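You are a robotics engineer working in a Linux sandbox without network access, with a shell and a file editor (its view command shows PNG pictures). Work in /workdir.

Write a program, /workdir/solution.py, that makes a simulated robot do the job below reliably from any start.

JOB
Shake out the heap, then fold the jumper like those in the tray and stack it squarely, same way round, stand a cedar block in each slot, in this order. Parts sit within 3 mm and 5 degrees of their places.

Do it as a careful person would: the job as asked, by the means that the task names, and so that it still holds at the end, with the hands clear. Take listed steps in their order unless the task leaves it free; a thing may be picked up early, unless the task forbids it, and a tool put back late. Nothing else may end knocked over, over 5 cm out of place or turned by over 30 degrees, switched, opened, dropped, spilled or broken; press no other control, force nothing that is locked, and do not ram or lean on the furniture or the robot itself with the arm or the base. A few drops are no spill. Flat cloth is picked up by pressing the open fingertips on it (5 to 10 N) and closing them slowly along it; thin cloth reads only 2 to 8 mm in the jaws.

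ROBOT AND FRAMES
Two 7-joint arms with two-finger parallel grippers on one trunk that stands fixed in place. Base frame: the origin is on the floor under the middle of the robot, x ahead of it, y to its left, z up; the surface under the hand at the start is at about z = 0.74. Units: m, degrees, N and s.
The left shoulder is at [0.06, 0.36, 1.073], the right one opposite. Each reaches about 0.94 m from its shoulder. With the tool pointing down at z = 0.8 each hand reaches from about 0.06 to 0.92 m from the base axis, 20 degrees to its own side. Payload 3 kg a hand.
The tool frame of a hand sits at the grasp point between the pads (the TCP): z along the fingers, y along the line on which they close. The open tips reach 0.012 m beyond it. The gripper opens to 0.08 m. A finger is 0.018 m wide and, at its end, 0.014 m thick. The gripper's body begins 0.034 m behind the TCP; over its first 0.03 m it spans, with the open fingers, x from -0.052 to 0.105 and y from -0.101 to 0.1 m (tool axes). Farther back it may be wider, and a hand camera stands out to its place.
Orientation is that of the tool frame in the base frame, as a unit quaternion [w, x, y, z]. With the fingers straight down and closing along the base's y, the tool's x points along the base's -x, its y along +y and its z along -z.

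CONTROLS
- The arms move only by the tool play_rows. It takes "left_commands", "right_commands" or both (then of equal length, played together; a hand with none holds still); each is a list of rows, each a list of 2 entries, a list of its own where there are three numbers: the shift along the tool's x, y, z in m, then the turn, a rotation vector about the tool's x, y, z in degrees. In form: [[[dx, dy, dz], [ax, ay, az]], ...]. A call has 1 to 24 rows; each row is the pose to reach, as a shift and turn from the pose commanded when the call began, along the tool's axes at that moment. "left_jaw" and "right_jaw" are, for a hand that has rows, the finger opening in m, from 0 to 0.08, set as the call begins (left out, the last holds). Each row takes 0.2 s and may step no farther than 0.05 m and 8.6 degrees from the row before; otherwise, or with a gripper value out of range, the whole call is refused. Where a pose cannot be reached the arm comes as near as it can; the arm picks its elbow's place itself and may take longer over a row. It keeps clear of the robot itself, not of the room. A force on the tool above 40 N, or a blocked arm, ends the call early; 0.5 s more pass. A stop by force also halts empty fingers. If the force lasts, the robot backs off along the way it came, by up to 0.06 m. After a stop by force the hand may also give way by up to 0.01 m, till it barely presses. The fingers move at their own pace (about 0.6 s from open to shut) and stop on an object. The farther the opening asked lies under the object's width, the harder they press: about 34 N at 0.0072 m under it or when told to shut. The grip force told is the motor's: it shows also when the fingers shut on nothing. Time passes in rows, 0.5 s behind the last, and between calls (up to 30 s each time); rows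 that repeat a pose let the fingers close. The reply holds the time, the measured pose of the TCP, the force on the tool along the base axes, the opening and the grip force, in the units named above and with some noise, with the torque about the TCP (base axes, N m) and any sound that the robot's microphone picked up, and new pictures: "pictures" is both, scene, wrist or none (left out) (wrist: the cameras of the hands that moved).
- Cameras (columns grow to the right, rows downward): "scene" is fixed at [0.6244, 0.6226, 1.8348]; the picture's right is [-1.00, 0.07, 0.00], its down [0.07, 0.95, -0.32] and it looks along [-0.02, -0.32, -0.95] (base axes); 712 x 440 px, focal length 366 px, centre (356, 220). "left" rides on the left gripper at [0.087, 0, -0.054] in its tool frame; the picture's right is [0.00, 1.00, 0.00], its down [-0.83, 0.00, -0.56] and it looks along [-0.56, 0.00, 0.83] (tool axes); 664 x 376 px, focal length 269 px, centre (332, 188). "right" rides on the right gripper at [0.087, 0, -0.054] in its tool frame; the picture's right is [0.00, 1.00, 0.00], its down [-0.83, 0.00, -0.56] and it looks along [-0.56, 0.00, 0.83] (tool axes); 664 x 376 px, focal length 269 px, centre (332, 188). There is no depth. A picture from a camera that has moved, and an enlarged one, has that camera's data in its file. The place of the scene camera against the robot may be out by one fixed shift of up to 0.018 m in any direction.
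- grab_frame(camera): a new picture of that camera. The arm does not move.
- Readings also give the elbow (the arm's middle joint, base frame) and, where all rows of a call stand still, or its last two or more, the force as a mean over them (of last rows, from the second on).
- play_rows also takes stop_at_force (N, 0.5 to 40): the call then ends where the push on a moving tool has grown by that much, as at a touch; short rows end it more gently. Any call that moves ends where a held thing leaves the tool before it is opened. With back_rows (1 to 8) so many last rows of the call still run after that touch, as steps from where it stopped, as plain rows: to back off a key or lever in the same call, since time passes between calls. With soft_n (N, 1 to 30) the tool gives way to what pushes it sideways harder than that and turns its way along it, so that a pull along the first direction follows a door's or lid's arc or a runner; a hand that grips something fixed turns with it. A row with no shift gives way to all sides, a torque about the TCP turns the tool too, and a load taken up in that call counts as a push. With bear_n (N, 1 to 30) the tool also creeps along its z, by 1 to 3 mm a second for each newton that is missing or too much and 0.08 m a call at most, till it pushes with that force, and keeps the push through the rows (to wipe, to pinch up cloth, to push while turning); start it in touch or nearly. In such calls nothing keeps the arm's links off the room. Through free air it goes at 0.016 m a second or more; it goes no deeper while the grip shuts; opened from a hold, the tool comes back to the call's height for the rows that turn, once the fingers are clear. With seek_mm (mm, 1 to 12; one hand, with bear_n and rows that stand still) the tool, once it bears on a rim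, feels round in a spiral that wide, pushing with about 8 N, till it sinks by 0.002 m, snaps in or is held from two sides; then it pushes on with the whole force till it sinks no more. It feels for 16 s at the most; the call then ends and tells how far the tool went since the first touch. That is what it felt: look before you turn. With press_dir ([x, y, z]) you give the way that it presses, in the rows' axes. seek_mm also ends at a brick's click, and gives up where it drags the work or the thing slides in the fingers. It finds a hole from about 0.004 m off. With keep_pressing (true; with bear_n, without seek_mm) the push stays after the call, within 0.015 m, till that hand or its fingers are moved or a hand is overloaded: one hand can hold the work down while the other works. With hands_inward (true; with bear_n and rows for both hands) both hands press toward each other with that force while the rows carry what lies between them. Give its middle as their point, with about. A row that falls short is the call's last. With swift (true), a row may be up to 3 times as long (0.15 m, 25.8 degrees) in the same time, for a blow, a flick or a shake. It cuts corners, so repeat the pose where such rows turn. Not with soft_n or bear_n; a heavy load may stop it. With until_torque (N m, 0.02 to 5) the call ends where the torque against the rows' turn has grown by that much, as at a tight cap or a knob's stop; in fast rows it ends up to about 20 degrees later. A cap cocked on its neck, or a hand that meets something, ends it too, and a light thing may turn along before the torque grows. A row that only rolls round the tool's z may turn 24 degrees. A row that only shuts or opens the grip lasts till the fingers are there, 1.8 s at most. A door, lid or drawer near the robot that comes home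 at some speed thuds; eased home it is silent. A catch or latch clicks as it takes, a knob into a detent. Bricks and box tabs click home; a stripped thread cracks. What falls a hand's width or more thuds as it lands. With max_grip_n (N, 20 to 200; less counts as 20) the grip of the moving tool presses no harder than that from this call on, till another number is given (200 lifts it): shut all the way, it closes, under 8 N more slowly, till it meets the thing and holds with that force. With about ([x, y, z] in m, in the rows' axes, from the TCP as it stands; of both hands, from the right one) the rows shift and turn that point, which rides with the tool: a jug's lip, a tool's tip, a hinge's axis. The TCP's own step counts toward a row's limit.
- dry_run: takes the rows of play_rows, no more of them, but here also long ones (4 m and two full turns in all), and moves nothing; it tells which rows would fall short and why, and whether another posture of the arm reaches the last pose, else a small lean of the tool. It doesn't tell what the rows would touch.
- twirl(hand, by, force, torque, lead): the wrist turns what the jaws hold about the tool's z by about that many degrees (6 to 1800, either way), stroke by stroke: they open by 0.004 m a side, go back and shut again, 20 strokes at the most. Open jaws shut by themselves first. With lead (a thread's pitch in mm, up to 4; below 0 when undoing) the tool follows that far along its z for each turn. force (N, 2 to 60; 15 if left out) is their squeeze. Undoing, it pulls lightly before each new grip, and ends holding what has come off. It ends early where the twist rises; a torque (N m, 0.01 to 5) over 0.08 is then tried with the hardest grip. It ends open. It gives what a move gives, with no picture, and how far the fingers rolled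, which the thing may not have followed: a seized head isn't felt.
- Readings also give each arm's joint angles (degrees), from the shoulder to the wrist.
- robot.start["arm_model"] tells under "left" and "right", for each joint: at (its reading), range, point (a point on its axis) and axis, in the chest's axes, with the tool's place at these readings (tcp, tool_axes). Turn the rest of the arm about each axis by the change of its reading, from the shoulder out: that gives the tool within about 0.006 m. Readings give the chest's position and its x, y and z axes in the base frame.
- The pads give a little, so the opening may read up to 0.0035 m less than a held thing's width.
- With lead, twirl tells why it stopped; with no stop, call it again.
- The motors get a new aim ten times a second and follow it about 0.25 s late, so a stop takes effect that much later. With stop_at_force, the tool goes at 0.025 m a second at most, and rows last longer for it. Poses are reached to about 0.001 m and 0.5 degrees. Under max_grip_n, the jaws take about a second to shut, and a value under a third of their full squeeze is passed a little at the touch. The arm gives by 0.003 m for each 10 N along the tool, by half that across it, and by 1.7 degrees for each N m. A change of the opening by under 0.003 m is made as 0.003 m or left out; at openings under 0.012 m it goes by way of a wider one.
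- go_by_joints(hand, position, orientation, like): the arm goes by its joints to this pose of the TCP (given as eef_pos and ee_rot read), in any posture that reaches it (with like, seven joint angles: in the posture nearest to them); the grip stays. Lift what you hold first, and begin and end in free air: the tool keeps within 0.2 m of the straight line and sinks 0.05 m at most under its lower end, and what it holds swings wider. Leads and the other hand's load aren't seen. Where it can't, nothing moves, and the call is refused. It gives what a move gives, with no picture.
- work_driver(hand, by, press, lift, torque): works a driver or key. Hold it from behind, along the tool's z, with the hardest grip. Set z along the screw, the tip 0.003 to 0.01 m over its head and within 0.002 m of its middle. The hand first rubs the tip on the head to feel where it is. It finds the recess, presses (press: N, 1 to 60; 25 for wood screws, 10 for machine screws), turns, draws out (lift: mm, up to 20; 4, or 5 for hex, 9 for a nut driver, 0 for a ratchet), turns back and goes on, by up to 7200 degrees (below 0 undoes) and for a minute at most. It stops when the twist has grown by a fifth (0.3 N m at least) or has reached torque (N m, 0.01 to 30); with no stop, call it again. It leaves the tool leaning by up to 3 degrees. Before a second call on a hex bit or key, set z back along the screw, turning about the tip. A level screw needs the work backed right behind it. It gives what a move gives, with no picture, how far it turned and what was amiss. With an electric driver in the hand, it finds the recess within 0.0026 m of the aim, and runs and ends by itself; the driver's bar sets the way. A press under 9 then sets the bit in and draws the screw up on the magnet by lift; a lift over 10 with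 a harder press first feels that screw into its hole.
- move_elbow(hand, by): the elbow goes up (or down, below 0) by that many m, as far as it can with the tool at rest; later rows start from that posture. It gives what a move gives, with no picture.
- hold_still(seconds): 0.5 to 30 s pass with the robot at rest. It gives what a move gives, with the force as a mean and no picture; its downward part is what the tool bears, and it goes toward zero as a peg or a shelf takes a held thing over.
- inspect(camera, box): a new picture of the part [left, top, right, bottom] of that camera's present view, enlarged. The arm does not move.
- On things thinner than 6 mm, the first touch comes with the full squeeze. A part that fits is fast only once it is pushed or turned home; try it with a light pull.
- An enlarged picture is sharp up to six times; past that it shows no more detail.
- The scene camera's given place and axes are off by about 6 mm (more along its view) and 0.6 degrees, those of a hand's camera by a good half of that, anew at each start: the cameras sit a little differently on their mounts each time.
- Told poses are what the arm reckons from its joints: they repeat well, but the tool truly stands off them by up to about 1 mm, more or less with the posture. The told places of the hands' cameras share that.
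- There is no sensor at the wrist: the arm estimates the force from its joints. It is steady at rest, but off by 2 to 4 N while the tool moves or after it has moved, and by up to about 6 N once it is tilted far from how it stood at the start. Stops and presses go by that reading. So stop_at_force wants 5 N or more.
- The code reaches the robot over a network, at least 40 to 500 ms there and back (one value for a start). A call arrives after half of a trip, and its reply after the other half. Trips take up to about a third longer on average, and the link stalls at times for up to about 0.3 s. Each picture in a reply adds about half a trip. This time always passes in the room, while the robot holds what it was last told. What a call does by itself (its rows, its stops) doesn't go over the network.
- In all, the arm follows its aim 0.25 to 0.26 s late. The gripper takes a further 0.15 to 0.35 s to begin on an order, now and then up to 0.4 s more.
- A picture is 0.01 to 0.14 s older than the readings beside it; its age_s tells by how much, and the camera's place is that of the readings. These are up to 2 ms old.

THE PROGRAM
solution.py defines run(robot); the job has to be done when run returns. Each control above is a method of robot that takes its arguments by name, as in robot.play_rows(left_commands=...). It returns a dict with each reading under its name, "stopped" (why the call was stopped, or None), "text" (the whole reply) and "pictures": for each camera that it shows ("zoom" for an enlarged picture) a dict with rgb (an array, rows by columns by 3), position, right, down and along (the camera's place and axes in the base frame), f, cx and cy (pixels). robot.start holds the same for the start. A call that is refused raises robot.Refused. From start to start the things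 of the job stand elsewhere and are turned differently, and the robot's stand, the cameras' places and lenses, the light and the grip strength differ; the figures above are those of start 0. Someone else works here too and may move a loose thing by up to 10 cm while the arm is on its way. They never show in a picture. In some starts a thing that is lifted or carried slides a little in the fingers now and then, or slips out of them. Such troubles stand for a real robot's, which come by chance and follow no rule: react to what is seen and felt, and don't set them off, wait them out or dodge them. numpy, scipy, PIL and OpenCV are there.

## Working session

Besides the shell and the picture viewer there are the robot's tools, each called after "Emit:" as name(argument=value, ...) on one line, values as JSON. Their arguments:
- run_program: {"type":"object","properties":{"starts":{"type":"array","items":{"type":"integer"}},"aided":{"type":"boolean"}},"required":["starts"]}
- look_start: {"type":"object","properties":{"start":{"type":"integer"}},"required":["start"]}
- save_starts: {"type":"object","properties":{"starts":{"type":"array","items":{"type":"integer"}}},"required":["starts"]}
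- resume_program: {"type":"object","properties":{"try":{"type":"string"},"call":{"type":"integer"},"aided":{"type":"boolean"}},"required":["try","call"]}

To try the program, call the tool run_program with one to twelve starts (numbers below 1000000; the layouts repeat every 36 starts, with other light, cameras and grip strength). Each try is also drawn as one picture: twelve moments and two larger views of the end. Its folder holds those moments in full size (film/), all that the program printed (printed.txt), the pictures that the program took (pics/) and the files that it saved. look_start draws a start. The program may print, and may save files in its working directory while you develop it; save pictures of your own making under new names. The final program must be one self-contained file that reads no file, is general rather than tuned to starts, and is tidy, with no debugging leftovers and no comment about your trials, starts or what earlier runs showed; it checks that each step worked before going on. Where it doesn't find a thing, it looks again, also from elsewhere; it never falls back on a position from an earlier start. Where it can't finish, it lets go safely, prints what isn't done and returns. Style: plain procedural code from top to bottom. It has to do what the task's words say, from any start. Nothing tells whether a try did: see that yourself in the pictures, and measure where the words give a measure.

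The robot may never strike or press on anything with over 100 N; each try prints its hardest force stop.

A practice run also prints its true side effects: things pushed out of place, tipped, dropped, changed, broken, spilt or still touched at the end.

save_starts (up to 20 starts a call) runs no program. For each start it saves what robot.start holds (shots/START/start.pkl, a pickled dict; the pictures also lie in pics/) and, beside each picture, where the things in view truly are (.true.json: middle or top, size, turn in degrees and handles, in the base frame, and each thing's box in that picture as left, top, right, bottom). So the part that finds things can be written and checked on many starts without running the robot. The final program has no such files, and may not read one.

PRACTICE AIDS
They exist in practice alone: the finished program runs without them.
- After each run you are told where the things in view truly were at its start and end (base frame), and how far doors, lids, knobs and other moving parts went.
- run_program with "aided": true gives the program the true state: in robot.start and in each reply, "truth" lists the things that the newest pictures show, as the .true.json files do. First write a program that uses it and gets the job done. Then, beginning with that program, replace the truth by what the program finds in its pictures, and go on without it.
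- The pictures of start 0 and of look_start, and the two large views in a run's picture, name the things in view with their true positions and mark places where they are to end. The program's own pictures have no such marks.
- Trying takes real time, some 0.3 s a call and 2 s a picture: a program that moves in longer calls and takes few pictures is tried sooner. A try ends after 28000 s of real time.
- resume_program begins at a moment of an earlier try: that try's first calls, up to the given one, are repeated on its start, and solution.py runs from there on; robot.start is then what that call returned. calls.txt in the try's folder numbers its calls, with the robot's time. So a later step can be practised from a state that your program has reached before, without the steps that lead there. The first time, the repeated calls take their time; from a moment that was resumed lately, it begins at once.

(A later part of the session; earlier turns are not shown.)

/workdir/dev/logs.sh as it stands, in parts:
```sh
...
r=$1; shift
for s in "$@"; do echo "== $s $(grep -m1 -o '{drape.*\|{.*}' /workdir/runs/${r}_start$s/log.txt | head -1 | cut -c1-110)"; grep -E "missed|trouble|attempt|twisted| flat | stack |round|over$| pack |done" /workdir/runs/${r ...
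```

```bash
cd /workdir && wc -l src/*.py && cat src/cloth.py
```

```text
  229 src/blocks.py
   80 src/blockvision.py
  569 src/cloth.py
  138 src/clothvision.py
  388 src/core.py
   35 src/main.py
   85 src/survey.py
   81 src/tray.py
 1605 total
# ---------------------------------------------------------------- handling cloth

def tip_pose(hand, xy, floor, yaw, lean=0.0):
    """The pose with both fingertips on a place, leaned along the hand's heading as far as the arm needs."""
    pose = within_reach(hand, make_pose(xy, floor + 0.012, yaw, heading(yaw) * lean), heading(yaw))
    tilt = np.radians(np.linalg.norm(pose[4:]))
    return shifted(pose, *(-0.012 * np.sin(tilt) * unit(pose[4:])), 0.012 * (np.cos(tilt) - 1) + 0.009 * np.sin(tilt))


def lay_pose(hand, xy, floor, yaw, lean=(0.0, 0.0)):
    """The pose with the fingertips over a place, high enough for the body of a leaning gripper."""
    pose = within_reach(hand, make_pose(xy, floor + 0.012, yaw, lean))
    return shifted(pose, dz=max(TABLE + 0.012 - body_height(pose), 0.0))


def strain(hand, pose):
    """How badly a pose on the table suits the arm, counted in degrees of lean."""
    return np.linalg.norm(pose[4:]) + 3000 * (overreach(hand, pose) + max(TABLE + 0.005 - body_height(pose), 0.0))


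def best_pinch(hands, xy, closing, slack, near=0.0, ends=()):
    """The hand and the pose that pinch best at a place, closing near a line; the first hand is preferred."""
    choices = []
    for hand in hands:
        onward = max([strain(hand, lay_pose(hand, end, TABLE, 0.0)) for end in ends], default=0.0)
        for turn in range(-slack, slack + 1, 15):
            for yaw in jaw_yaws(hand, xy, heading(bearing(closing) + turn)):
                pose = tip_pose(hand, xy, TABLE, yaw)
                cost = strain(hand, pose) + 0.5 * onward + 0.4 * abs(turn) + 0.1 * abs(yaw - near)
                choices.append((cost + 10 * hands.index(hand), hand, pose))
    return min(choices, key=lambda choice: choice[0])[1:]


def park(hand):
    """Takes a hand out of the other's way."""
    if not arrived(hand, within_reach(hand, rest_pose(hand))):
        travel(hand, rest_pose(hand))


def come_over(goals):
    """Brings the hands over these poses; a hand that has none makes way."""
    if len(goals) == 1:
        park(OTHER[next(iter(goals))])
    middle = np.mean([pose[1] for pose in goals.values()])
    for hand in sorted(goals, key=lambda hand: SIDE[hand] * (pose_of(hand)[1] - middle)):
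        travel(hand, shifted(goals[hand], dy=0.05 * SIDE[hand] * (len(goals) - 1), dz=0.16))


def holds_cloth(hand):
    return 0.0009 < reading(hand, "width") < 0.022


def check_hold(hands):
    if not all(holds_cloth(hand) for hand in hands):
        raise Trouble("the cloth has slipped from the fingers")


def let_go(hands, opening=0.03):
    """Opens the fingers and lifts them off the cloth."""
    set_jaws(dict.fromkeys(hands, opening))
    aside = 0.06 * (len(hands) - 1) * (pose_of("left")[1] - pose_of("right")[1] < 0.2)
    move({hand: [shifted(pose_of(hand), dz=0.05), shifted(pose_of(hand), dy=aside * SIDE[hand], dz=0.05 + aside)]
          for hand in hands}, step=0.02)


def pinch(goals, opening, thickness=0.003):
    """Presses the open fingertips on the cloth at these poses and shuts them along it; after a miss they open wider."""
    opening = min(opening + 0.007 * STATE["misses"], 0.064)
    move({hand: [shifted(pose, dz=0.06), shifted(pose, dz=thickness + 0.005)] for hand, pose in goals.items()},
         jaw=dict.fromkeys(goals, opening))
    for _ in range(5):
        play({hand: [None] * 4 for hand in goals}, bear_n=7)
        if all(reading(hand, "ft_force")[2] > 4 or pose_of(hand)[2] < goals[hand][2] + 0.002 for hand in goals):
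            break
    astride = all(pose_of(hand)[2] < goals[hand][2] + 0.001 for hand in goals)
    for _ in range(4):
        if not set_jaws(dict.fromkeys(goals, 0.0), rows=3, bear_n=2 if astride else 7)["stopped"]:
            break
    log("pinch", {h: (pose_of(h) - goals[h])[:3] for h in goals}, [reading(h, "width") for h in goals])  # dev
    if not all(holds_cloth(hand) for hand in goals):
        STATE["misses"] += 1
        let_go(goals, opening)
        raise Missed("no cloth is between the pads")
    STATE["misses"] = 0


def lay_over(paths, opening, strokes=None):
    """Lays the pinched cloth over along these ways and lets go; a stroke onward keeps its edge from falling back."""
    laid = attempt(move, paths, 0.035, 1)
    try:
        check_hold(paths)
        if laid and strokes:
            attempt(move, strokes, 0.008, 0, dict.fromkeys(strokes, opening))
    finally:
        let_go(paths, opening)


def carry(start, closing, end, rise, turn=0.0, bend=None):
    """Pinches the cloth with one hand and lays it over to another place, turned as far as the wrist allows.
    With a bend, all but its last 0.1 m is let down there first."""
    hand, grip = best_pinch(HANDS, start, closing, 45, -turn / 2, [end])
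    yaw = [yaw for yaw in grip[3] + turn * np.linspace(0, 1, 7) if yaw == grip[3] or wrist_room(hand, end, yaw) > 20][-1]
    goal = lay_pose(hand, end, TABLE + 0.012, yaw)
    path = arc(grip, goal, rise)
    if bend is not None:
        stop = lay_pose(hand, bend, TABLE + 0.1, 0.25 * grip[3] + 0.75 * yaw)
        path = arc(grip, stop, rise) + arc(stop, goal, 0.015, 4)
    come_over({hand: grip})
    pinch({hand: grip}, 0.03)
    lay_over({hand: path}, 0.025)


def see_jumper(spot, height):
    """The map of the jumper from a new picture of this place."""
    park("right")
    return cloth_map(look("left", spot, height), spot)


# ---------------------------------------------------------------- shaking the jumper out
# Hung by its cuffs the jumper doubles over at the armpits. It is laid down so, and then
# opened by its hem: that leaves it on its face, with the collar toward the robot.

HALF_CHEST = 0.147
SLEEVE = 0.2                            # from the armpit to where the cuff is pinched
FAR_TRAY = -0.485                       # a tray farther to the right is beyond the left hand's reach
LAST_ROUND = 1300.0                     # the time after which the folding is not begun anew
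LAST_SHAKE = 1600.0                     # the same for the shaking


def choose_bench():
    """Sets the place on the bare table where both hands can work on the jumper. It is never
    straight ahead, where the forearms would meet with the hands side by side."""
    x, y = STATE["tray"][:2]
    if y < FAR_TRAY:
        STATE["middle"] = np.clip(-0.1, y + 0.4, y + 0.6)
    else:
        STATE["middle"] = max(y + np.interp(y, [-0.38, -0.28, -0.16, -0.06], [0.54, 0.44, 0.44, 0.4]), 0.115)
    STATE["bench"] = np.array([max(0.52 - 0.4 * max(STATE["middle"] - 0.18, 0.0), x + 0.03), STATE["middle"]])


def find_jumper(spot):
    """The map of the jumper; it is sought at this place first, then all over the table."""
    places = [spot] + [STATE["home"][:2] + offset for offset in ((0.3, 0.75), (0.1, 0.7), (0.3, 0.35), (0.05, 0.35))]
    for place in places:
        try:
            cloth = see_jumper(place, 0.5)
        except Trouble:
            continue
        middle = covered(cloth).mean(0)
        return cloth if np.linalg.norm(middle - place) < 0.12 else see_jumper(middle, 0.5)
    raise Trouble("the jumper is not to be seen")


def take_end(spot, side):
    """Pinches the end that sticks out to one side with the left hand, farther in after each miss.
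    Gives the yaw at which the end's far edge faces right."""
    cloth = find_jumper(spot)
    end, way = cloth_tip(cloth, np.array([0.0, side]))
    bunched = np.linalg.norm(end - covered(cloth).mean(0)) < 0.2
    if bunched:
        cloth = see_jumper((end + covered(cloth).mean(0)) / 2, 0.27)
        end, way = cloth_tip(cloth, np.array([0.0, side]))
    inward = (0.016 if bunched else 0.005) * min(STATE["misses"], 4)
    grip = best_pinch(["left"], end - inward * way, across(way) if bunched else way, 60, 80.0 if bunched else 0.0)[1]
    come_over({"left": grip})
    pinch({"left": grip}, 0.05 if bunched else 0.03, 0.01 + 0.7 * inward if bunched else 0.004)
    log("end", end, bearing(way), grip)  # dev
    return np.clip(wrap(grip[3] - bearing(way) + 90 * side - 30) - 60, -110, 45)


def drape(yaw, again):
    """Lifts the jumper clear by the left hand and trails it over the table; gives its far end, which is a cuff.
    If the jumper spans its full width, the left hand holds the other."""
    y = max(STATE["middle"], STATE["tray"][1] + 0.44 + 0.06 * again)
    low = pose_of("left")
    high = make_pose((0.5, max(y - 0.22, -0.22)), 1.55, yaw)
    move({"left": [at_height(low, 0.9), at_height(0.75 * low + 0.25 * high, 1.2), high]}, hold=8)
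    check_hold(["left"])
    move({"left": [shifted(high, dy=0.04, dz=-0.11), make_pose((0.5, y + 0.07), 1.3, yaw),
                   make_pose((0.5, y + 0.36), 1.08, yaw)]}, step=0.04)
    check_hold(["left"])
    spot = high[:2] + [0.0, 0.05]
    end, way = cloth_tip(cloth_map(look("right", spot, 0.35), spot), np.array([0.0, -1.0]))
    log("far end", end - STATE["bench"], bearing(way), thing("blue jumper"))  # dev
    if end[1] > high[1] + 0.135:
        raise Trouble("the left hand holds no cuff")
    return end, way


def take_cuff(end, way, again):
    """Pinches the trailing cuff with the right hand; gives the yaw at which its sleeve hangs untwisted."""
    grip = best_pinch(["right"], end, way, 45, 0.0 if again else 180.0)[1]
    travel("right", shifted(grip, dz=0.16))
    insist(pinch, {"right": grip}, 0.03)
    return 0.0 if again else np.clip(wrap(grip[3] - bearing(way) - 180.0) - 10, 0, 135)


def put_down():
    """Lays whatever cloth the hands still hold down on the bench, and frees both. From the left hand
    alone it goes down aslant, so that its lowest end, which is a cuff, stays out to the right."""
    holding = [hand for hand in HANDS if holds_cloth(hand) and pose_of(hand)[2] > 0.8]
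    aside = np.clip((pose_of("left")[1] - pose_of("right")[1]) / 2, 0.0, 0.25) * (len(holding) - 1)
    x, y = STATE["home"][:2]
    paths = {}
    for hand in HANDS:
        pose = pose_of(hand)
        end = np.r_[STATE["bench"] + [0.0, aside * SIDE[hand]], 0.8, pose[3:]]
        if hand not in holding:
            attempt(let_go, [hand], 0.05)
            attempt(park, hand)
        elif holding == ["left"]:
            paths[hand] = [at_height(pose, 1.35), make_pose((x - 0.03, max(y + 0.27, -0.2)), 1.4),
                           make_pose((x + 0.24, y + 0.78), 0.8)]
        else:
            paths[hand] = [at_height(pose, max(pose[2], 1.15)), at_height(end, 1.15), end]
    if holding:
        attempt(move, paths)
        attempt(let_go, holding, 0.05)


def shake_and_lay(yaws):
    """Shakes the jumper between the hands and draws it onto the table."""
    def by_cuffs(*steps):
        return {hand: [make_pose(STATE["bench"] + [ahead, SIDE[hand] * aside], z, yaws[hand]) for ahead, aside, z in steps]
                for hand in HANDS}

    move(by_cuffs((0.03, 0.28, 1.15), (0.03, 0.335, 1.2)))
    play({hand: [shifted(pose_of(hand), dz=0.05 * k) for k in (1, 1, -1, -1, 1, 1, -1, -1, 0, 0, 0)] for hand in HANDS},
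         swift=True)
    check_hold(HANDS)
    aside = np.clip(STATE["middle"] - STATE["tray"][1] - 0.16, 0.25, 0.32)
    ahead = np.sqrt(0.214 ** 2 - (aside - 0.15) ** 2)
    back = max(-0.26, 0.26 - STATE["bench"][0])
    move(by_cuffs((back, 0.335, 1.13)), hold=3)
    move(by_cuffs((back, 0.335, 1.095), (back + 0.16, 0.335, 0.995), (ahead - 0.02, aside + 0.005, 0.8), (ahead, aside, 0.768)),
         step=0.03)
    check_hold(HANDS)
    let_go(HANDS, 0.04)


def find_hem():
    """The map of the doubled jumper, the place of its hem and the hem's width."""
    cloth = see_jumper(STATE["bench"] - [0.05, 0.0], 0.5)
    corners = hem_corners(cloth)
    along = corners["left"] - corners["right"]
    hem, width = np.r_[(corners["left"] + corners["right"]) / 2, bearing(along) - 90], np.linalg.norm(along)
    log("hem", hem, width, thing("blue jumper"))  # dev
    if not (0.2 < width < 0.31 and abs(hem[2]) < 25):
        raise Trouble("the hem does not lie straight")
    return cloth, hem, width


def swing_sleeves(cloth, armpits, ahead):
    """Lays both sleeves out straight, with the cuffs ahead of the armpits (1) or behind them (-1)."""
    for side in (1.0, -1.0):
        cuff, way = cloth_tip(cloth, side * across(heading(armpits[2])))
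        out = 0.16 if side > 0 else np.clip(armpits[1] - STATE["tray"][1] - 0.19 - HALF_CHEST, 0.065, 0.16)
        sleeve = np.array([ahead * np.sqrt(SLEEVE ** 2 - out ** 2), side * out]) * (0.95 if ahead > 0 else 1.0)
        end = placed(armpits, sleeve + [0.0, side * HALF_CHEST])
        log("swing", own(armpits, cuff), bearing(way), own(armpits, end))  # dev
        insist(carry, cuff, way, end, 0.7 * abs(sleeve[0]), wrap(armpits[2] + bearing(sleeve) - bearing(way)))


def turn_hem(depth, high):
    """Turns the hem over a fold that lies this deep, if need be so high that the body hangs; gives the armpits' place."""
    _, hem, width = find_hem()
    grips, paths, strokes = {}, {}, {}
    for hand in HANDS:
        v = SIDE[hand] * (width / 2 - 0.014)
        grips[hand] = best_pinch([hand], placed(hem, (0.006, v)), heading(hem[2]), 15, -90 * SIDE[hand])[1]
        end, strokes[hand] = (lay_pose(hand, placed(hem, (2 * depth + more, v)), TABLE + 0.014, grips[hand][3])
                              for more in (0.0, 0.035))
        paths[hand] = arc(grips[hand], end, 0.14)
        if high:
            paths[hand] = [lay_pose(hand, placed(hem, (u, v)), TABLE + height, end[3]) for u, height in
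                           ((0.02, 0.1), (0.07, 0.2), (0.025, 0.35), (0.105, 0.31), (0.28, 0.16), (0.38, 0.06))] + [end]
    come_over(grips)
    pinch(grips, 0.045)
    lay_over(paths, 0.04, strokes)
    return np.r_[placed(hem, (depth + 0.018, 0.0)), hem[2]]


def open_out(again):
    """Opens the doubled jumper; gives the place that it should then have. Where a shoulder may lie twisted,
    the body is hung from its hem, with the sleeves laid back so that they are not dragged."""
    cloth, hem, _ = find_hem()
    fold = far_edge(cloth, hem)
    depth, skew = own(hem, fold)[0], fold[2] - hem[2]
    twisted = max(near_edge(cloth, fold, v) for v in (-0.17, 0.17)) > -0.05
    log("fold", depth, skew, "twisted", twisted)  # dev
    if not (0.17 < depth < 0.24 and abs(skew) < (14 if twisted else 10)):
        raise Trouble("the jumper does not lie doubled at its armpits")
    if twisted or again:
        swing_sleeves(cloth, fold - [0.0, 0.0, skew / 2], -1.0)
        armpits = insist(turn_hem, depth, True)
        swing_sleeves(see_jumper(armpits, 0.5), armpits, 1.0)
    else:
        armpits = insist(turn_hem, depth, False) + [0.0, 0.0, skew / 2]
    return np.r_[placed(armpits, (-0.136, 0.0)), armpits[2]]


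def shake_out(spot, again):
    """Shakes the heap out and lays the jumper flat on its face; gives its place."""
    side = -1.0
    for tries in range(8):
        try:
            yaw = insist(take_end, spot, side)
            spot, side = STATE["bench"], -1.0
            cuff = drape(yaw - 25, again)
            side = 1.0
            shake_and_lay({"left": yaw, "right": take_cuff(*cuff, again)})
            guess = open_out(again)
            cloth = see_jumper(placed(guess, (0.17, 0.0)), 0.5)
            place, shoulders, flanks = fit_body(cloth, guess)
            skew = far_edge(cloth, place)[2] - place[2]
            log("flat", place, own(guess, place), place[2] - guess[2], shoulders, flanks, "skew", skew, thing("blue jumper"))  # dev
            if shoulders.max() < 0.008 + 0.001 * tries and flanks.max() < 0.012 and abs(skew) < 6.5 + 0.5 * tries:
                seam = front_seam(look("left", placed(place, (0.04, 0.0)), 0.22), place, TABLE + 0.004, 0.02)
                log("seam", seam)  # dev
                if seam[0] < 0.012:
                    return place
                side = -1.0
        except Trouble as trouble:
            log("trouble", trouble)  # dev
            put_down()
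        again = True
        if STATE["reply"]["t"] > LAST_SHAKE:
            break
    raise Trouble("the jumper does not come to lie flat")


# ---------------------------------------------------------------- folding

CREASE = 0.087                          # of the side folds, from the jumper's middle line
APART = 0.064                           # of the two hands on folded cloth, from its middle line


def fold_flap(place, side, u, edge):
    """Folds the cloth's edge at this point in over the side crease."""
    crease = CREASE + np.interp(u, [0.1, 0.28], [0.003 + 0.002 * side, -0.004])
    start, end = placed(place, [(u, side * (edge - 0.005)), (u, side * min(2 * crease - edge + 0.003, 0.058))])
    carry(start, end - start, end, 0.035)


def fold_side(place, side):
    """Folds one side in: the shoulder, the hem's corner, then the sleeve. That goes across the back first
    and only then down it, so that its lower part is too short to slip out of the folded jumper."""
    outward = side * across(heading(place[2]))
    insist(fold_flap, place, side, 0.1, 0.151)
    cloth = see_jumper(placed(place, (0.19, side * 0.08)), 0.42)
    cuff, way = cloth_tip(cloth, outward)
    u = max(np.arange(0.28, 0.335, 0.01), key=lambda u: edge_at(cloth, place, side, u) + 0.15 * u)
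    log("side", own(place, cuff), bearing(way), u, edge_at(cloth, place, side, u), thing("blue jumper"))  # dev
    if CREASE + 0.006 < edge_at(cloth, place, side, u) < 0.16:
        attempt(insist, fold_flap, place, side, u, edge_at(cloth, place, side, u))
    for _ in range(3):
        bend, end = placed(place, [(0.175, -side * 0.045), (0.28, -side * 0.028)])
        attempt(carry, cuff, way, end, 0.1, side * 90.0, bend)
        cloth = see_jumper(placed(place, (0.18, side * 0.03)), 0.42)
        if (side * own(place, covered(cloth))[:, 1]).max() < 0.14:
            return cloth
        cuff, way = cloth_tip(cloth, outward)
    raise Trouble("a sleeve does not stay folded in")


def tuck_in(cloth, place):
    """Folds in what still sticks out at the ends of the strip; gives its map."""
    for _ in range(3):
        edge, side, u = max((edge_at(cloth, place, side, u), side, u) for side in (1.0, -1.0)
                            for u in (0.04, 0.05, 0.06, 0.07, 0.27, 0.29, 0.31, 0.33))
        log("tuck", edge, side, u, np.round(1000 * widths(cloth, place, LENGTH)), thing("blue jumper"))  # dev
        if edge < CREASE + 0.016:
            break
        attempt(fold_flap, place, side, u, edge)
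        cloth = see_jumper(placed(place, (0.165, 0.0)), 0.48)
    return cloth


def edge_grips(cloth, place, inset, least, dip):
    """Poses of both hands, side by side on the near edge of the folded cloth, with the jaws closing across it.
    They lie at least so far along the place, and farther in after each miss."""
    grips = {}
    for hand in HANDS:
        u = max(near_edge(cloth, place, SIDE[hand] * APART) + inset, least) + 0.003 * min(STATE["misses"], 3)
        xy = placed(place, (u, SIDE[hand] * APART))
        options = [tip_pose(hand, xy, TABLE, place[2] - (90 - turn) * SIDE[hand], 15.0) for turn in (0, 15, 30, 45)]
        grips[hand] = options[np.argmin([strain(hand, pose) + 4 * k for k, pose in enumerate(options)])]
        grips[hand][4:] += dip * heading(place[2])
    return grips


def carried(hand, grip, start, goal, shift, floor, back=0.0):
    """A grip on folded cloth, moved from one place to another and along it, with the fingertips at a height."""
    lean = heading(goal[2] - 90 * SIDE[hand]) * 15.0 - heading(goal[2]) * back
    return lay_pose(hand, placed(goal, own(start, grip) + [shift, 0.0]), floor, grip[3] + goal[2] - start[2], lean)


def take_shoulders(place):
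    """Pinches both corners at the collar end of the strip; gives the grips, the strip's place and its length."""
    cloth = see_jumper(placed(place, (0.16, 0.0)), 0.48)
    strip, length = middle_line(cloth, place[2])
    log("strip", own(place, strip), strip[2] - place[2], length, np.round(1000 * widths(cloth, strip, length)))  # dev
    if not 0.32 < length < 0.39 or abs(widths(cloth, strip, length) - 0.172).max() > 0.043:
        raise Trouble("the sides are not folded in neatly")
    grips = edge_grips(cloth, strip, 0.012, 0.023, 6.0)
    come_over(grips)
    pinch(grips, 0.045, 0.008)
    return grips, strip, length


def half_turn(hand, grip, strip, length, place):
    """The way of a grip at the collar end of the strip: along the table to a place, then over onto the hem.
    A leaning hand pulls the cloth farther, so it stops short."""
    shift = length - 0.011 - 2 * own(strip, grip)[0]
    lean = carried(hand, grip, strip, place, shift, TABLE + 0.018)[4:] @ heading(place[2])
    start = carried(hand, grip, strip, place, 0.0, TABLE + 0.008)
    return [start] + arc(start, carried(hand, grip, strip, place, shift - 0.0007 * lean, TABLE + 0.018), 0.115)


def fold_in_half(grips, strip, length):
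    """Lays the collar end of the strip over onto its hem, drawn nearer first if that is hard to reach."""
    choices = []
    for pull in np.arange(0.0, max(strip[0] - 0.335, 0.01), 0.02):
        place = np.r_[placed(strip, (-pull, 0.0)), strip[2]]
        paths = {hand: half_turn(hand, grip, strip, length, place) for hand, grip in grips.items()}
        worst = max(strain(hand, path[k]) for hand, path in paths.items() for k in (0, -1))
        choices.append((max(worst, 28.0) + 10 * pull, place, paths))
    _, place, paths = min(choices, key=lambda choice: choice[0])
    log("pull", own(strip, place), [path[k] for path in paths.values() for k in (0, -1)])  # dev
    lay_over(paths, 0.04)
    return np.r_[placed(place, (0.75 * length, 0.0)), place[2]]


def fold_jumper(place):
    """Folds the flat jumper as those in the tray are folded; gives its place."""
    fold_side(place, 1.0)
    tuck_in(fold_side(place, -1.0), place)
    return fold_in_half(*insist(take_shoulders, place))


# ---------------------------------------------------------------- stacking

def find_pile():
    park("left")
    pile = check_tray()[1]
    if pile is None:
        raise Trouble("the pile is not to be seen")
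    STATE["pile"] = pile
    log("pile", pile, thing("folded jumper"))  # dev


def lift_by_fold(place):
    """Takes the folded jumper by the corners of its fold and lets it hang; gives the grips and its place."""
    cloth = see_jumper(place, 0.33)
    pack, size = box_around(covered(cloth), place[2])
    fill = len(covered(cloth)) * CELL ** 2 / size.prod()
    log("pack", pack, size, fill, thing("blue jumper"))  # dev
    if size.min() < 0.15 or size.max() > 0.225 or fill < 0.78:
        raise Trouble("the folded jumper is not square")
    pack = (pack + square_on_fold(cloth, pack[2])) / 2
    grips = edge_grips(cloth, pack, 0.018, -0.1, 7.0)
    come_over(grips)
    pinch(grips, 0.056, 0.016)
    move({hand: [carried(hand, grip, pack, pack, shift, TABLE + height) for shift, height in
                 ((0.02, 0.08), (0.06, 0.17), (0.06, 0.3))] for hand, grip in grips.items()}, step=0.03)
    check_hold(HANDS)
    return grips, pack


def lay_on_pile(grips, pack):
    """Trails the hanging jumper across the pile, which turns a dangling cuff under, and lays it back from the far edge."""
    pile = STATE["pile"]
    back, ahead = np.interp(pile[0], [0.36, 0.43], [10.0, 0.0]), np.interp(pile[0], [0.36, 0.41], [0.008, 0.0])
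    steps = ((0.06, 0.26, 0.0), (0.11, 0.2, 0.0), (0.176, 0.178, 0.0), (0.173, 0.153, 0.0), (0.132, 0.133, 0.0),
             (0.063, 0.075, 0.6), (0.003, 0.02, 1.0))
    paths = {hand: [carried(hand, grip, pack, pile, shift + share * ahead, PILE_TOP + height, share * back)
                    for shift, height, share in steps] for hand, grip in grips.items()}
    move({hand: path[0] for hand, path in paths.items()}, step=0.03, hold=4)
    call("grab_frame", camera="scene")  # dev
    check_hold(HANDS)
    move({hand: path[1:] for hand, path in paths.items()}, step=0.015, hold=1)
    check_hold(HANDS)
    let_go(HANDS, 0.045)


def stack_jumper(place):
    """Lays the folded jumper on the pile; a tray that only one hand can reach is slid nearer first."""
    if STATE["tray"][1] < FAR_TRAY:
        park("left")
        slide_tray(np.r_[STATE["tray"][0], -0.45, STATE["tray"][2]])
    find_pile()
    lay_on_pile(*insist(lift_by_fold, place))


def overhang(way):
    """How far the stack reaches beyond one edge of the pile, as seen from straight over that edge."""
    pile = STATE["pile"]
    picture = look("right", placed(pile, (PILE_HALF + 0.01) * way), 0.36)
    patches = blue_patches(picture, pile, (0.25, 0.25), PILE_TOP)
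    if not patches:
        raise Trouble("the pile is not to be seen")
    return np.percentile(own(pile, patches[0][0]) @ way, 99.9) - PILE_HALF


def stack_faults(slack):
    """Looks at the jumper on the pile and tells what is amiss with it."""
    park("left")
    pile, top = STATE["pile"], PILE_TOP + 0.025
    picture = look("right", pile, 0.3)
    seam, (along, aside) = front_seam(picture, np.r_[placed(pile, (0.08, 0.0)), pile[2] + 180], top, 0.035)
    shades = ndimage.gaussian_filter(sample(picture, log_grey(picture), placed(pile, grid((-0.02, 0.0), (0.055, 0.07), top, 0.001))), 2.0)
    creases = np.hypot(*np.gradient(shades)).mean()
    beyond = np.array([overhang(heading(turn)) for turn in (0, 90, 180, 270)])
    log("stack", seam, along, aside, creases, beyond, thing("blue jumper"), thing("folded jumper"))  # dev
    faults = {"its collar does not show": seam < 0.0065,
              "its collar is off the middle": abs(aside) > 0.022 + slack or abs(along) > 0.029 + slack,
              "it is not smooth": creases > 0.021,
              "it reaches over the pile's edge": (beyond - slack > [0.005, 0.016, 0.016, 0.016]).any()}
    return [fault for fault, found in faults.items() if found]


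def take_off_tray():
    """Lifts the jumper off the tray and sets it down on the bench."""
    park("left")
    patches = blue_patches(check_tray()[0], STATE["tray"], (0.3, 0.3), PILE_TOP)
    if not patches:
        raise Trouble("the jumper is not to be seen")
    grip = shifted(best_pinch(["right"], patches[0][0].mean(0) + [0.03, 0.0], (1.0, 0.0), 45, 90.0)[1], dz=PILE_TOP - TABLE)
    come_over({"right": grip})
    pinch({"right": grip}, 0.04, 0.035)
    move({"right": [at_height(grip, 1.3), make_pose(STATE["bench"] - [0.0, 0.1], 1.3, grip[3])]})
    put_down()


def start_over():
    """Gets the jumper back onto the bare table and the tray out of its way."""
    put_down()
    for _ in range(3):
        if attempt(find_jumper, STATE["bench"]):
            break
        attempt(take_off_tray)
    return_tray()


def return_tray():
    if np.linalg.norm(STATE["tray"][:2] - STATE["home"][:2]) > 0.025:
        park("left")
        slide_tray(STATE["home"])


def fold_and_stack():
    """Shakes out, folds and stacks the jumper, anew if it does not turn out well; tells what is still amiss with it."""
    spot, faults = STATE["home"][:2] + [0.3, 0.74], None
    for rounds in range(4):
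        if rounds:
            start_over()
        try:
            stack_jumper(fold_jumper(shake_out(spot, rounds > 0)))
            faults = stack_faults(0.002 * rounds)
        except Trouble as trouble:
            log("round trouble", trouble)  # dev
            faults = trouble
        log("round", rounds, faults)  # dev
        if not faults or STATE["reply"]["t"] > LAST_ROUND:
            break
        spot = STATE["bench"]
    if isinstance(faults, Trouble):
        raise faults
    return faults
```

View /workdir/view/a.png

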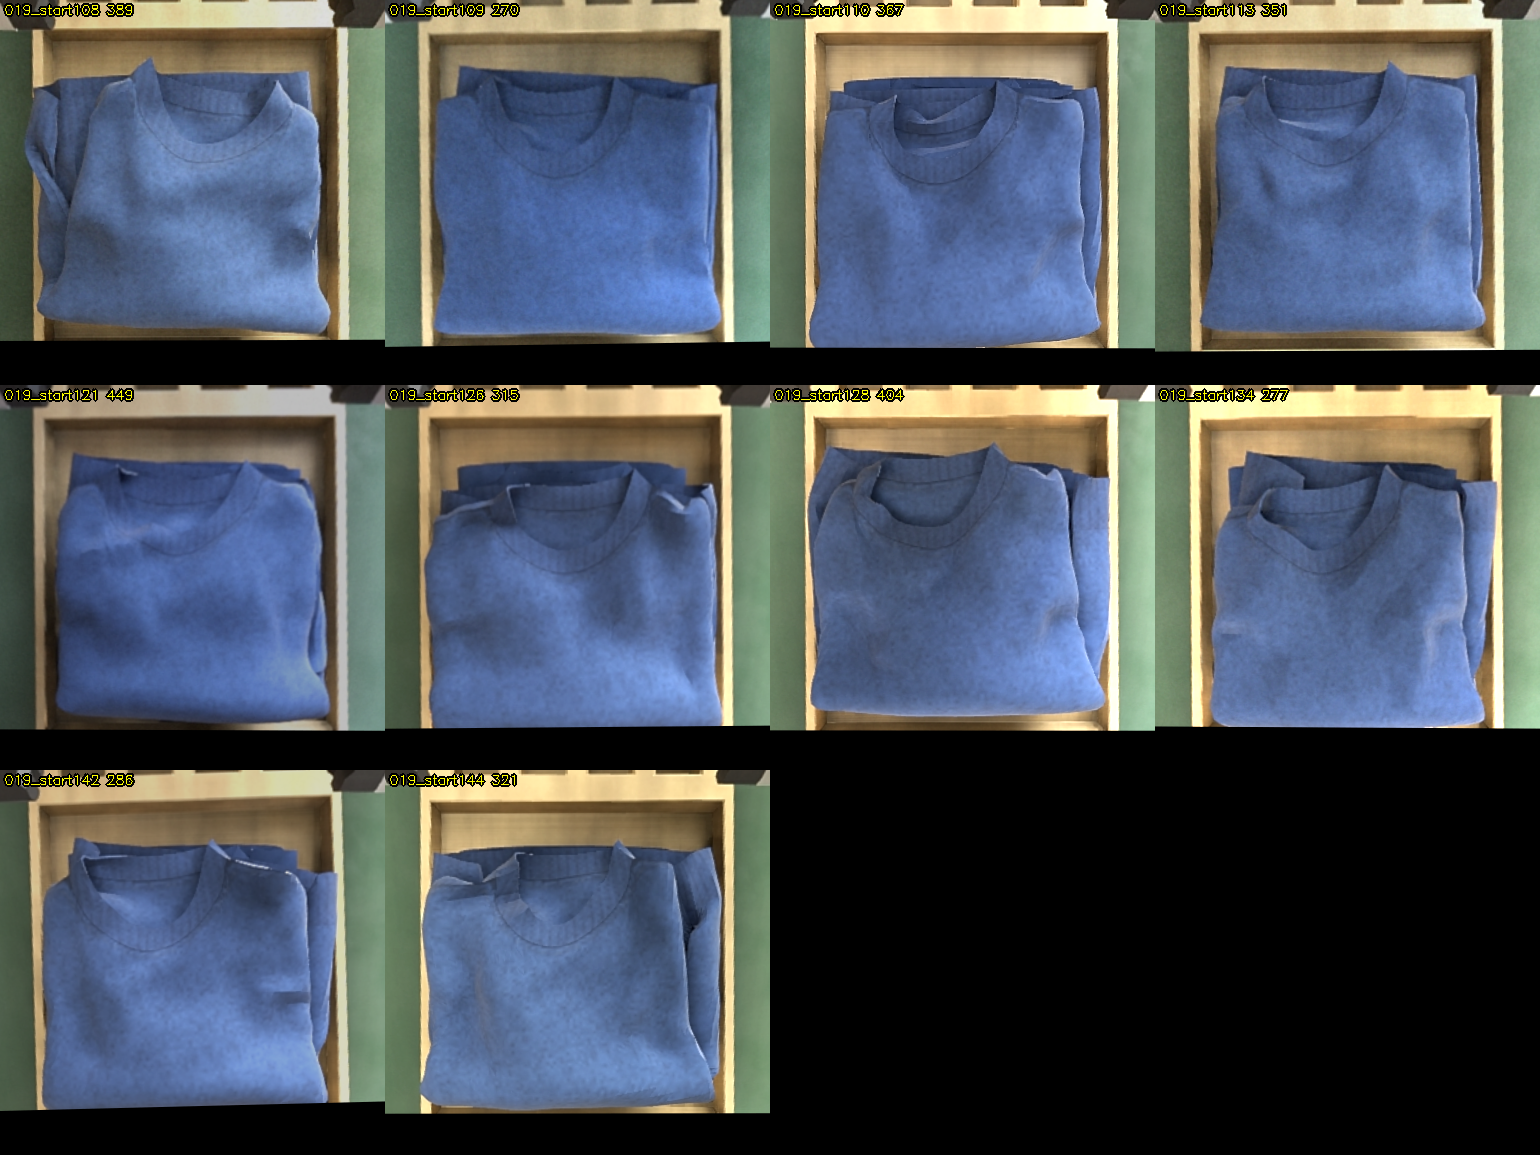

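```bash
cd /workdir && cat src/clothvision.py src/main.py; for s in 129 136 121 110 113 128; do echo "== $s"; sed 's/\[{name.*//' runs/019_start$s/log.txt | cut -c1-200 | head -24; done
```

```text
# ---------------------------------------------------------------- seeing the jumper
# The jumper's own x runs from its collar to its hem. A map is a grid of points and a mask.

LENGTH = 0.353
SHOULDER_LINE = np.linspace((0.008, 0.06), (0.04, 0.135), 12)
FLANK_LINE = np.linspace((0.185, 0.147), (0.25, 0.143), 12)


def cloth_map(picture, centre, half=(0.3, 0.5)):
    """The largest blue patch on the table, outside the tray."""
    points = grid(centre, half, TABLE + 0.004, CELL)
    blue = (sample(picture, is_blue(picture), points) > 0.5) & (points[..., 0] < STATE["home"][0] + 0.58)
    for height in (0.0, 0.08):
        on_ray = points + (picture["position"] - points) * height / (picture["position"][2] - TABLE)
        blue &= (abs(own(STATE["tray"], on_ray)) > TRAY_HALF + 0.01).any(-1)
    labels = ndimage.label(ndimage.binary_closing(ndimage.binary_opening(blue), iterations=2))[0]
    sizes = np.bincount(labels.ravel(), minlength=2)[1:]
    if sizes.max() * CELL ** 2 < 0.006:
        raise Trouble("the jumper is not to be seen")
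    return points[..., :2], labels == np.argmax(sizes) + 1


def covered(cloth):
    return cloth[0][cloth[1]]


def cloth_tip(cloth, way):
    """The narrow end that sticks out most this way: a point just inside it, and where it points."""
    points, mask = cloth
    inside = ndimage.distance_transform_edt(mask) * CELL
    radius = min(0.03, 0.8 * inside.max())
    reached = ndimage.distance_transform_edt(inside < radius) * CELL <= radius
    depth = np.zeros(mask.shape)
    for k in range(200):
        depth += CELL * (mask & ~reached)
        shape = cv2.getStructuringElement((cv2.MORPH_CROSS, cv2.MORPH_RECT)[k % 2], (3, 3))
        reached = (cv2.dilate(reached.astype(np.uint8), shape) > 0) & mask
    labels, count = ndimage.label(depth > 0, np.ones((3, 3)))
    ends = []
    for k in range(1, count + 1):
        part, deep = points[labels == k], depth[labels == k]
        end = part[deep > deep.max() - 0.022].mean(0)
        ends.append((end @ way + 3 * min(deep.max(), 0.03), end))
    if not ends:
        raise Trouble("no end of the jumper sticks out")
    end = max(ends, key=lambda scored: scored[0])[1]
    return end, unit(end - points[mask & (np.linalg.norm(points - end, axis=-1) < 0.07)].mean(0))


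def hem_corners(cloth):
    """The corners of the edge that lies nearest to the robot, for each hand."""
    points = covered(cloth)
    points = points[abs(points[:, 1] - points[:, 1].mean()) < 0.17]
    points = points[points[:, 0] < points[:, 0].min() + 0.07]
    return {hand: points[np.argmax(SIDE[hand] * points[:, 1] - points[:, 0])] for hand in HANDS}


def far_edge(cloth, place, half=0.08):
    """The place of the cloth's far edge, by its part on both sides of a place's middle line."""
    points = own(place, covered(cloth))
    vs = np.linspace(-half, half, 17)
    us = [np.max(points[abs(points[:, 1] - v) < 0.003, 0], initial=0.0) for v in vs]
    slope, distance = np.polyfit(vs, us, 1)
    return np.r_[placed(place, (distance, 0.0)), place[2] - np.degrees(np.arctan(slope))]


def fit_lines(cloth, place, line, turns):
    """The place at which a line and its mirror image lie on the cloth's edge, and how far each stays off it."""
    points, mask = cloth
    distance = (ndimage.distance_transform_edt(~mask) - ndimage.distance_transform_edt(mask)) * CELL
    shifts = grid((0.0, 0.0), (0.035, 0.045), 0.0, 0.001).reshape(-1, 3)[:, :2]
    fits = []
    for turn in turns:
        lines = placed((0.0, 0.0, turn), np.array([line, line * [1, -1]]))
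        cells = (placed(place, lines + shifts[:, None, None]) - points[0, 0]) / CELL
        errors = abs(ndimage.map_coordinates(distance, np.moveaxis(cells, -1, 0), order=1, mode="nearest"))
        costs = (errors ** 2).mean((1, 2)) + shifts ** 2 @ [0.002, 0.002] + (0.0001 * turn) ** 2
        fits.append((costs.min(), placed(place, shifts[np.argmin(costs)]), errors[np.argmin(costs)].mean(-1)))
    return min(fits, key=lambda fit: fit[0])[1:]


def fit_body(cloth, guess):
    """The place of the flat jumper near a guess, and how far its shoulders and its flanks are off the cloth's edge."""
    collar, shoulders = fit_lines(cloth, guess, SHOULDER_LINE, range(-8, 9, 2))
    waist, flanks = fit_lines(cloth, guess, FLANK_LINE, [0])
    way = placed(np.r_[waist, guess[2]], (FLANK_LINE[:, 0].mean(), 0.0)) - collar
    return np.r_[collar, bearing(way)], shoulders, flanks


def front_seam(picture, collar, z, reach):
    """How clearly the deep seam of the collar's front shows near a place, and how far from that place."""
    shades = sample(picture, log_grey(picture), placed(collar, grid((0.03, 0.0), (0.08, 0.1), z, 0.0005)))
    shades = ndimage.gaussian_filter(shades, 1.0)
    dips = np.minimum(np.roll(shades, 6, 0), np.roll(shades, -6, 0)) - shades
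    shifts = grid((0.0, 0.0), (reach, reach), 0.0, 0.001).reshape(-1, 3)[:, :2]
    span = np.linspace(-1, 1, 41)
    found = []
    for depth, tilt, power in product(np.arange(0.011, 0.024, 0.002), np.arange(-3, 4) * 0.0015, (1.6, 2.1)):
        bow = np.c_[0.055 - (depth + tilt * np.sign(span)) * abs(span) ** power, 0.035 * span]
        rows, columns = np.moveaxis(np.rint((bow + shifts[:, None] + [0.05, 0.1]) / 0.0005).astype(int), -1, 0)
        clear = np.sort(dips[rows, columns], axis=1)[:, 12]
        found.append((clear.max(), shifts[np.argmax(clear)]))
    return max(found, key=lambda bow: bow[0])


def edge_at(cloth, place, side, u):
    """How far the cloth reaches to one side of a place's middle line, at this distance along it."""
    points = own(place, covered(cloth))
    return np.max(side * points[abs(points[:, 0] - u) < 0.008, 1], initial=0.0)


def near_edge(cloth, place, v):
    """Where along a place the cloth begins, at this distance from its middle line."""
    points = own(place, covered(cloth))
    return np.min(points[abs(points[:, 1] - v) < 0.008, 0], initial=points[:, 0].max())


def square_on_fold(cloth, turn):
    """The place of a square like the pile's that has the fold of the folded jumper as its near edge."""
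    fold = far_edge(cloth, np.r_[covered(cloth).mean(0), turn + 180], 0.065)
    aside = np.mean([side * edge_at(cloth, fold, side, u) for side in (1.0, -1.0) for u in (-0.03, -0.05)])
    return np.r_[placed(fold, (0.004 - PILE_HALF, aside)), fold[2] - 180]


def middle_line(cloth, turn):
    """The place of the near end of the folded cloth's middle line, and the cloth's length."""
    place = np.r_[covered(cloth).mean(0), turn]
    points = own(place, covered(cloth))
    low, high = np.percentile(points[:, 0], [0.2, 99.8])
    near, far = (points[abs(points[:, 0] - low - share * (high - low)) < 0.04].mean(0) for share in (0.25, 0.78))
    way = unit(far - near)
    return np.r_[placed(place, near + way * (low - near[0])), turn + bearing(way)], high - low


def widths(cloth, place, length):
    """The widths of the folded cloth along its middle line."""
    return np.array([edge_at(cloth, place, 1.0, u) + edge_at(cloth, place, -1.0, u)
                     for u in np.arange(0.045, length - 0.02, 0.015)])
# ---------------------------------------------------------------- the job

def clear_away():
    """Sets down whatever the hands hold, puts the tray in its place and takes the hands away."""
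    if holds_block():
        attempt(set_aside)
    put_down()
    if not attempt(return_tray):
        print("Not done: the tray is not back in its place.")
    for hand in HANDS:
        attempt(park, hand)


def run(robot):
    STATE.update(robot=robot, reply=robot.start, misses=0, yaw=dict.fromkeys(HANDS, 0.0),
                 mount={hand: np.zeros(6) for hand in HANDS})
    STATE["v"] = VAR.get(which(robot), {})  # dev
    try:
        find_tray()
    except Trouble as trouble:
        print("Nothing is done: %s." % trouble)
        return
    STATE["home"] = STATE["tray"]
    choose_bench()
    log("bench", STATE["bench"], STATE.get("v"))  # dev
    left = "folding and stacking the jumper, standing the blocks"
    try:
        for fault in fold_and_stack():
            print("Not done neatly: the jumper is stacked, but %s." % fault)
        left = "standing the blocks"
        stand_blocks()
    except Trouble as trouble:
        print("Not done: %s; %s." % (left, trouble))
    clear_away()
    log("done")  # dev
== 129
  13.0 tray [0.386, -0.709, 0.1913] 210 [0.3836, -0.7105, 0.0622] [-0.0052, -0.0012, 0.0032, 0.0019, 0.0079, -0.0016] 506
  13.0 bench [0.52, -0.1105] {}
  30.6 pinch {left: [-0.0001, 0.0003, 0.003]} [0.0027]
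  30.6 end [0.7082, -0.0191] -81.0788 [0.7082, -0.0191, 0.752, -81.0788, 0.0, 0.0]
  45.1 far end [-0.024, -0.0576] -118.4962 
  54.7 pinch {right: [0.0005, 0.0011, 0.0041]} [0.0037]
  77.7 hem [0.362, -0.0835, -0.9167] 0.2500 
  77.7 fold 0.2100 3.2512 twisted True
  77.7 swing [0.0754, 0.279] 34.3483 [-0.12, 0.307]
  89.2 pinch {left: [0.0008, -0.0006, 0.0033]} [0.0034]
  94.9 swing [0.0753, -0.3463] -55.6768 [-0.12, -0.307]
 106.3 pinch {right: [0.0004, 0.0001, 0.0026]} [0.0]
 109.2 missed carry
 116.9 pinch {right: [-0.0001, -0.0003, 0.0026]} [0.0]
 119.8 missed carry
 126.3 pinch {right: [0.0019, 0.0011, 0.0026]} [0.0]
 129.4 missed carry
 136.0 pinch {right: [-0.0004, 0.0008, 0.0029]} [0.0]
 139.0 trouble no cloth is between the pads
 160.9 pinch {left: [0.0015, -0.0011, 0.0045]} [0.0043]
 160.9 end [0.4857, 0.1954] 112.3030 [0.4932, 0.1769, 0.752, 22.303, 0.0, 0.0]
 177.6 far end [-0.04, -0.011] -110.8595 
 188.4 pinch {right: [0.0004, 0.0009, 0.0039]} [0.0044]
 212.4 hem [0.578, -0.0875, 0.0] 0.3380 
== 136
  13.8 tray [0.3813, -0.5108, -0.3192] 243 [0.3823, -0.511, 0.471] [0.0017, 0.0017, 0.0036, 0.0014, -0.003, -0.0138] 544
  13.8 bench [0.52, -0.1] {}
  36.0 pinch {left: [0.0006, -0.0001, 0.0004]} [0.0029]
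  36.0 end [0.6984, 0.1839] -87.8131 [0.6984, 0.1839, 0.752, 77.1869, 0.0, 0.0]
  53.3 far end [-0.0291, -0.0946] -102.8075 
  64.6 pinch {right: [0.0016, 0.0007, 0.0054]} [0.0033]
  91.0 hem [0.343, -0.091, -1.3748] 0.2501 
  91.0 fold 0.1976 0.8050 twisted True
  91.0 swing [0.1672, 0.2321] 29.2735 [-0.12, 0.307]
 101.5 pinch {left: [0.0022, -0.0002, 0.0033]} [0.0046]
 108.5 swing [0.1674, -0.2497] -24.2367 [-0.1841, -0.2252]
 121.8 pinch {right: [0.0019, -0.0008, 0.0051]} [0.0045]
 138.9 hem [0.345, -0.094, 0.4547] 0.2520 
 151.2 pinch {left: [0.001, -0.0005, 0.0024], right: [-0.0001, 0.0006, 0.0029]} [0.0027, 0.0037]
 172.3 swing [-0.1564, 0.2212] 127.7918 [0.114, 0.299]
 183.1 pinch {left: [0.0006, -0.001, 0.0027]} [0.0043]
 190.0 swing [-0.1785, -0.2033] -150.9869 [0.1734, -0.2246]
 203.8 pinch {right: [0.0007, 0.0, 0.0042]} [0.0034]
 220.0 flat [0.4319, -0.1303, 8.5675] [0.007, -0.037] 8.1128 [0.0013, 0.0048] [0.0042, 0.0052] skew -8.7968 
 220.0 round trouble the jumper does not come to lie flat
 220.0 round 0 the jumper does not come to lie flat
 231.8 done
== 121
  11.7 tray [0.5302, -0.3609, 0.2428] 261 [0.5337, -0.361, 0.4013] [0.0016, -0.0008, -0.0027, -0.0097, -0.0035, -0.0016] 466
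  11.7 bench [0.5637, 0.16] {}
  29.7 pinch {left: [0.0003, 0.0003, 0.0]} [0.0031]
  29.7 end [0.7668, 0.33] -113.0834 [0.7668, 0.33, 0.752, 66.9166, 0.0, 0.0]
  44.5 far end [-0.0284, -0.143] -93.2585 
  56.7 pinch {right: [0.0012, 0.0023, 0.0031]} [0.0039]
  80.4 hem [0.5227, 0.151, -0.3794] 0.3020 
  80.4 fold 0.0997 -0.8555 twisted False
  80.4 trouble the jumper does not lie doubled at its armpits
 100.2 pinch {left: [0.0012, -0.0007, 0.0041]} [0.0047]
 100.2 end [0.7141, 0.4757] 61.4052 [0.7141, 0.4757, 0.752, -28.5948, 0.0, 0.0]
 116.2 far end [-0.0834, -0.2268] -82.0584 
 123.0 pinch {right: [0.0004, 0.0007, 0.0025]} [0.0027]
 147.1 hem [0.3567, 0.187, -3.3109] 0.2424 
 147.1 fold 0.2057 0.2280 twisted False
 147.1 swing [0.1202, 0.3337] 65.1748 [-0.12, 0.307]
 155.4 pinch {left: [0.0004, 0.0005, 0.0041]} [0.0027]
 160.7 swing [0.1482, -0.3142] -34.1835 [-0.12, -0.307]
 176.8 pinch {right: [0.0007, 0.001, 0.0026]} [0.0043]
 190.5 hem [0.3607, 0.185, -2.3278] 0.2462 
 202.0 pinch {left: [0.0001, -0.0009, 0.0025], right: [0.0012, 0.0018, 0.0025]} [0.0027, 0.0031]
 224.3 swing [-0.1392, 0.2428] 110.3410 [0.114, 0.299]
 237.0 pinch {left: [0.0013, 0.0001, 0.005]} [0.0043]
 242.3 swing [-0.1414, -0.2498] -143.4773 [0.114, -0.299]
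== 110
  13.5 tray [0.4321, -0.4603, -0.0454] 321 [0.4313, -0.4593, 0.0263] [0.0014, -0.0007, 0.0007, 0.0005, -0.0008, -0.0017] 535
  13.5 bench [0.52, 0.115] {}
  32.3 pinch {left: [0.0001, 0.0001, 0.0004]} [0.0029]
  32.3 end [0.7732, 0.215] -81.0638 [0.7732, 0.215, 0.752, 83.9362, 0.0, 0.0]
  48.1 far end [-0.0421, -0.1855] -106.4278 
  58.6 pinch {right: [0.0006, 0.0009, 0.0042]} [0.0037]
  82.3 hem [0.344, 0.113, 0.0] 0.2400 
  82.3 fold 0.2035 0.2809 twisted True
  82.3 swing [0.1319, 0.3003] 42.7054 [-0.12, 0.307]
  94.4 pinch {left: [0.0008, -0.0007, 0.0032]} [0.004]
 100.3 swing [0.1023, -0.3216] -48.2147 [-0.12, -0.307]
 111.7 pinch {right: [0.0006, -0.0006, 0.0044]} [0.0027]
 124.5 hem [0.344, 0.114, 0.0] 0.2420 
 135.5 pinch {left: [0.0012, -0.0002, 0.0025], right: [0.0014, 0.0015, 0.0025]} [0.0029, 0.0025]
 155.2 swing [-0.1525, 0.2286] 128.2357 [0.114, 0.299]
 169.7 pinch {left: [0.001, -0.0007, 0.0027]} [0.0033]
 175.7 swing [-0.1428, -0.2446] -129.1580 [0.114, -0.299]
 184.6 pinch {left: [0.0012, -0.002, 0.0042]} [0.0034]
 193.5 flat [0.4285, 0.1, 2.1162] [-0.001, -0.014] 2.1162 [0.0015, 0.0013] [0.0012, 0.0017] skew -1.7243 
 196.1 seam [0.0002, [0.003, 0.013]]
 208.7 pinch {left: [0.0004, -0.0004, 0.004]} [0.004]
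 215.5 side [0.1944, 0.2344] 69.5927 0.3300 0.0989 
 222.6 pinch {left: [0.0025, -0.0021, 0.0031]} [0.004]
 240.9 pinch {left: [0.0017, 0.0006, 0.0025]} [0.0043]
== 113
  11.3 tray [0.4318, -0.3588, -0.0804] 249 [0.4317, -0.3599, 0.4171] [0.0004, -0.0009, -0.0036, -0.001, -0.0015, -0.0069] 547
  11.3 bench [0.52, 0.16] {}
  29.8 pinch {left: [0.0008, 0.0, 0.0]} [0.003]
  29.8 end [0.7782, 0.2953] -75.1574 [0.7782, 0.2953, 0.752, 89.8426, 0.0, 0.0]
  45.0 far end [-0.0587, -0.1686] -105.9143 
  54.1 pinch {right: [0.0012, 0.0013, 0.0033]} [0.0023]
  76.6 hem [0.344, 0.19, -1.8779] 0.2441 
  76.6 fold 0.1999 -0.9102 twisted True
  76.6 swing [0.1275, 0.3047] 59.0451 [-0.12, 0.307]
  83.6 pinch {left: [0.0018, -0.0008, 0.0043]} [0.0023]
  88.7 swing [0.1215, -0.3468] -51.3755 [-0.12, -0.307]
  99.5 pinch {right: [0.0002, 0.0003, 0.0042]} [0.0026]
 111.7 hem [0.344, 0.19, -1.8779] 0.2441 
 123.4 pinch {left: [0.0004, 0.0001, 0.0022], right: [0.0001, 0.0011, 0.0035]} [0.0026, 0.0026]
 142.2 swing [-0.1491, 0.2418] 117.0212 [0.114, 0.299]
 150.2 pinch {left: [0.0013, 0.0002, 0.0032]} [0.0026]
 155.3 swing [-0.1422, -0.2738] -106.7043 [0.114, -0.299]
 163.9 pinch {left: [0.001, -0.0004, 0.0025]} [0.0026]
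 172.2 flat [0.4103, 0.1718, 0.628] [-0.015, -0.016] 2.5059 [0.0019, 0.001] [0.0015, 0.0015] skew -1.6386 
 174.8 seam [-0.0057, [0.0, -0.006]]
 182.7 pinch {left: [0.0009, -0.0013, 0.0026]} [0.0046]
 189.0 side [0.2094, 0.2272] 57.0239 0.3300 0.1204 
 195.4 pinch {left: [0.0022, -0.0009, 0.0023]} [0.0023]
 217.0 pinch {left: [0.0004, -0.0008, 0.0036]} [0.0026]
== 128
  12.5 tray [0.3834, -0.4631, 0.4066] 305 [0.3826, -0.4592, 0.2199] [-0.0009, -0.0005, -0.0018, 0.0006, 0.0098, 0.0044] 523
  12.5 bench [0.52, 0.115] {}
  30.8 pinch {left: [-0.0005, -0.0009, 0.0014]} [0.0041]
  30.8 end [0.7568, 0.1532] -76.4927 [0.7568, 0.1532, 0.752, 73.5073, 0.0, 0.0]
  46.7 far end [-0.0442, -0.1552] -108.1927 
  60.7 pinch {right: [0.0008, 0.0012, 0.0022]} [0.0033]
  84.8 hem [0.347, 0.159, -5.1521] 0.2450 
  84.8 fold 0.2050 2.6990 twisted True
  84.8 swing [0.1076, 0.2896] 50.2843 [-0.12, 0.307]
  93.9 pinch {left: [-0.0, -0.0006, 0.0055]} [0.0048]
  99.9 swing [0.1212, -0.3271] -40.7848 [-0.12, -0.307]
 116.5 pinch {right: [0.0007, 0.001, 0.0035]} [0.0033]
 130.9 hem [0.348, 0.156, -3.7213] 0.2465 
 144.0 pinch {left: [0.0008, -0.0002, 0.0023], right: [0.0008, 0.0007, 0.0022]} [0.0022, 0.0026]
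 164.6 swing [-0.1527, 0.1919] 128.3680 [0.114, 0.299]
 177.9 pinch {left: [0.0004, -0.0005, 0.0063]} [0.0033]
 183.9 swing [-0.1428, -0.2581] -114.4539 [0.114, -0.299]
 197.5 pinch {left: [0.0005, -0.0012, 0.0031]} [0.0037]
 207.3 flat [0.4301, 0.1396, -1.3291] [-0.004, -0.011] 2.3922 [0.001, 0.0015] [0.0036, 0.0029] skew -3.5833 
 209.9 seam [-0.0021, [0.006, 0.002]]
 222.2 pinch {left: [0.0007, -0.0004, 0.0031]} [0.003]
 229.3 side [0.1882, 0.2392] 61.9199 0.3300 0.1093 
 237.4 pinch {left: [0.0014, -0.0013, 0.0021]} [0.0026]
 251.1 pinch {left: [0.0012, 0.0006, 0.0047]} [0.0033]
```

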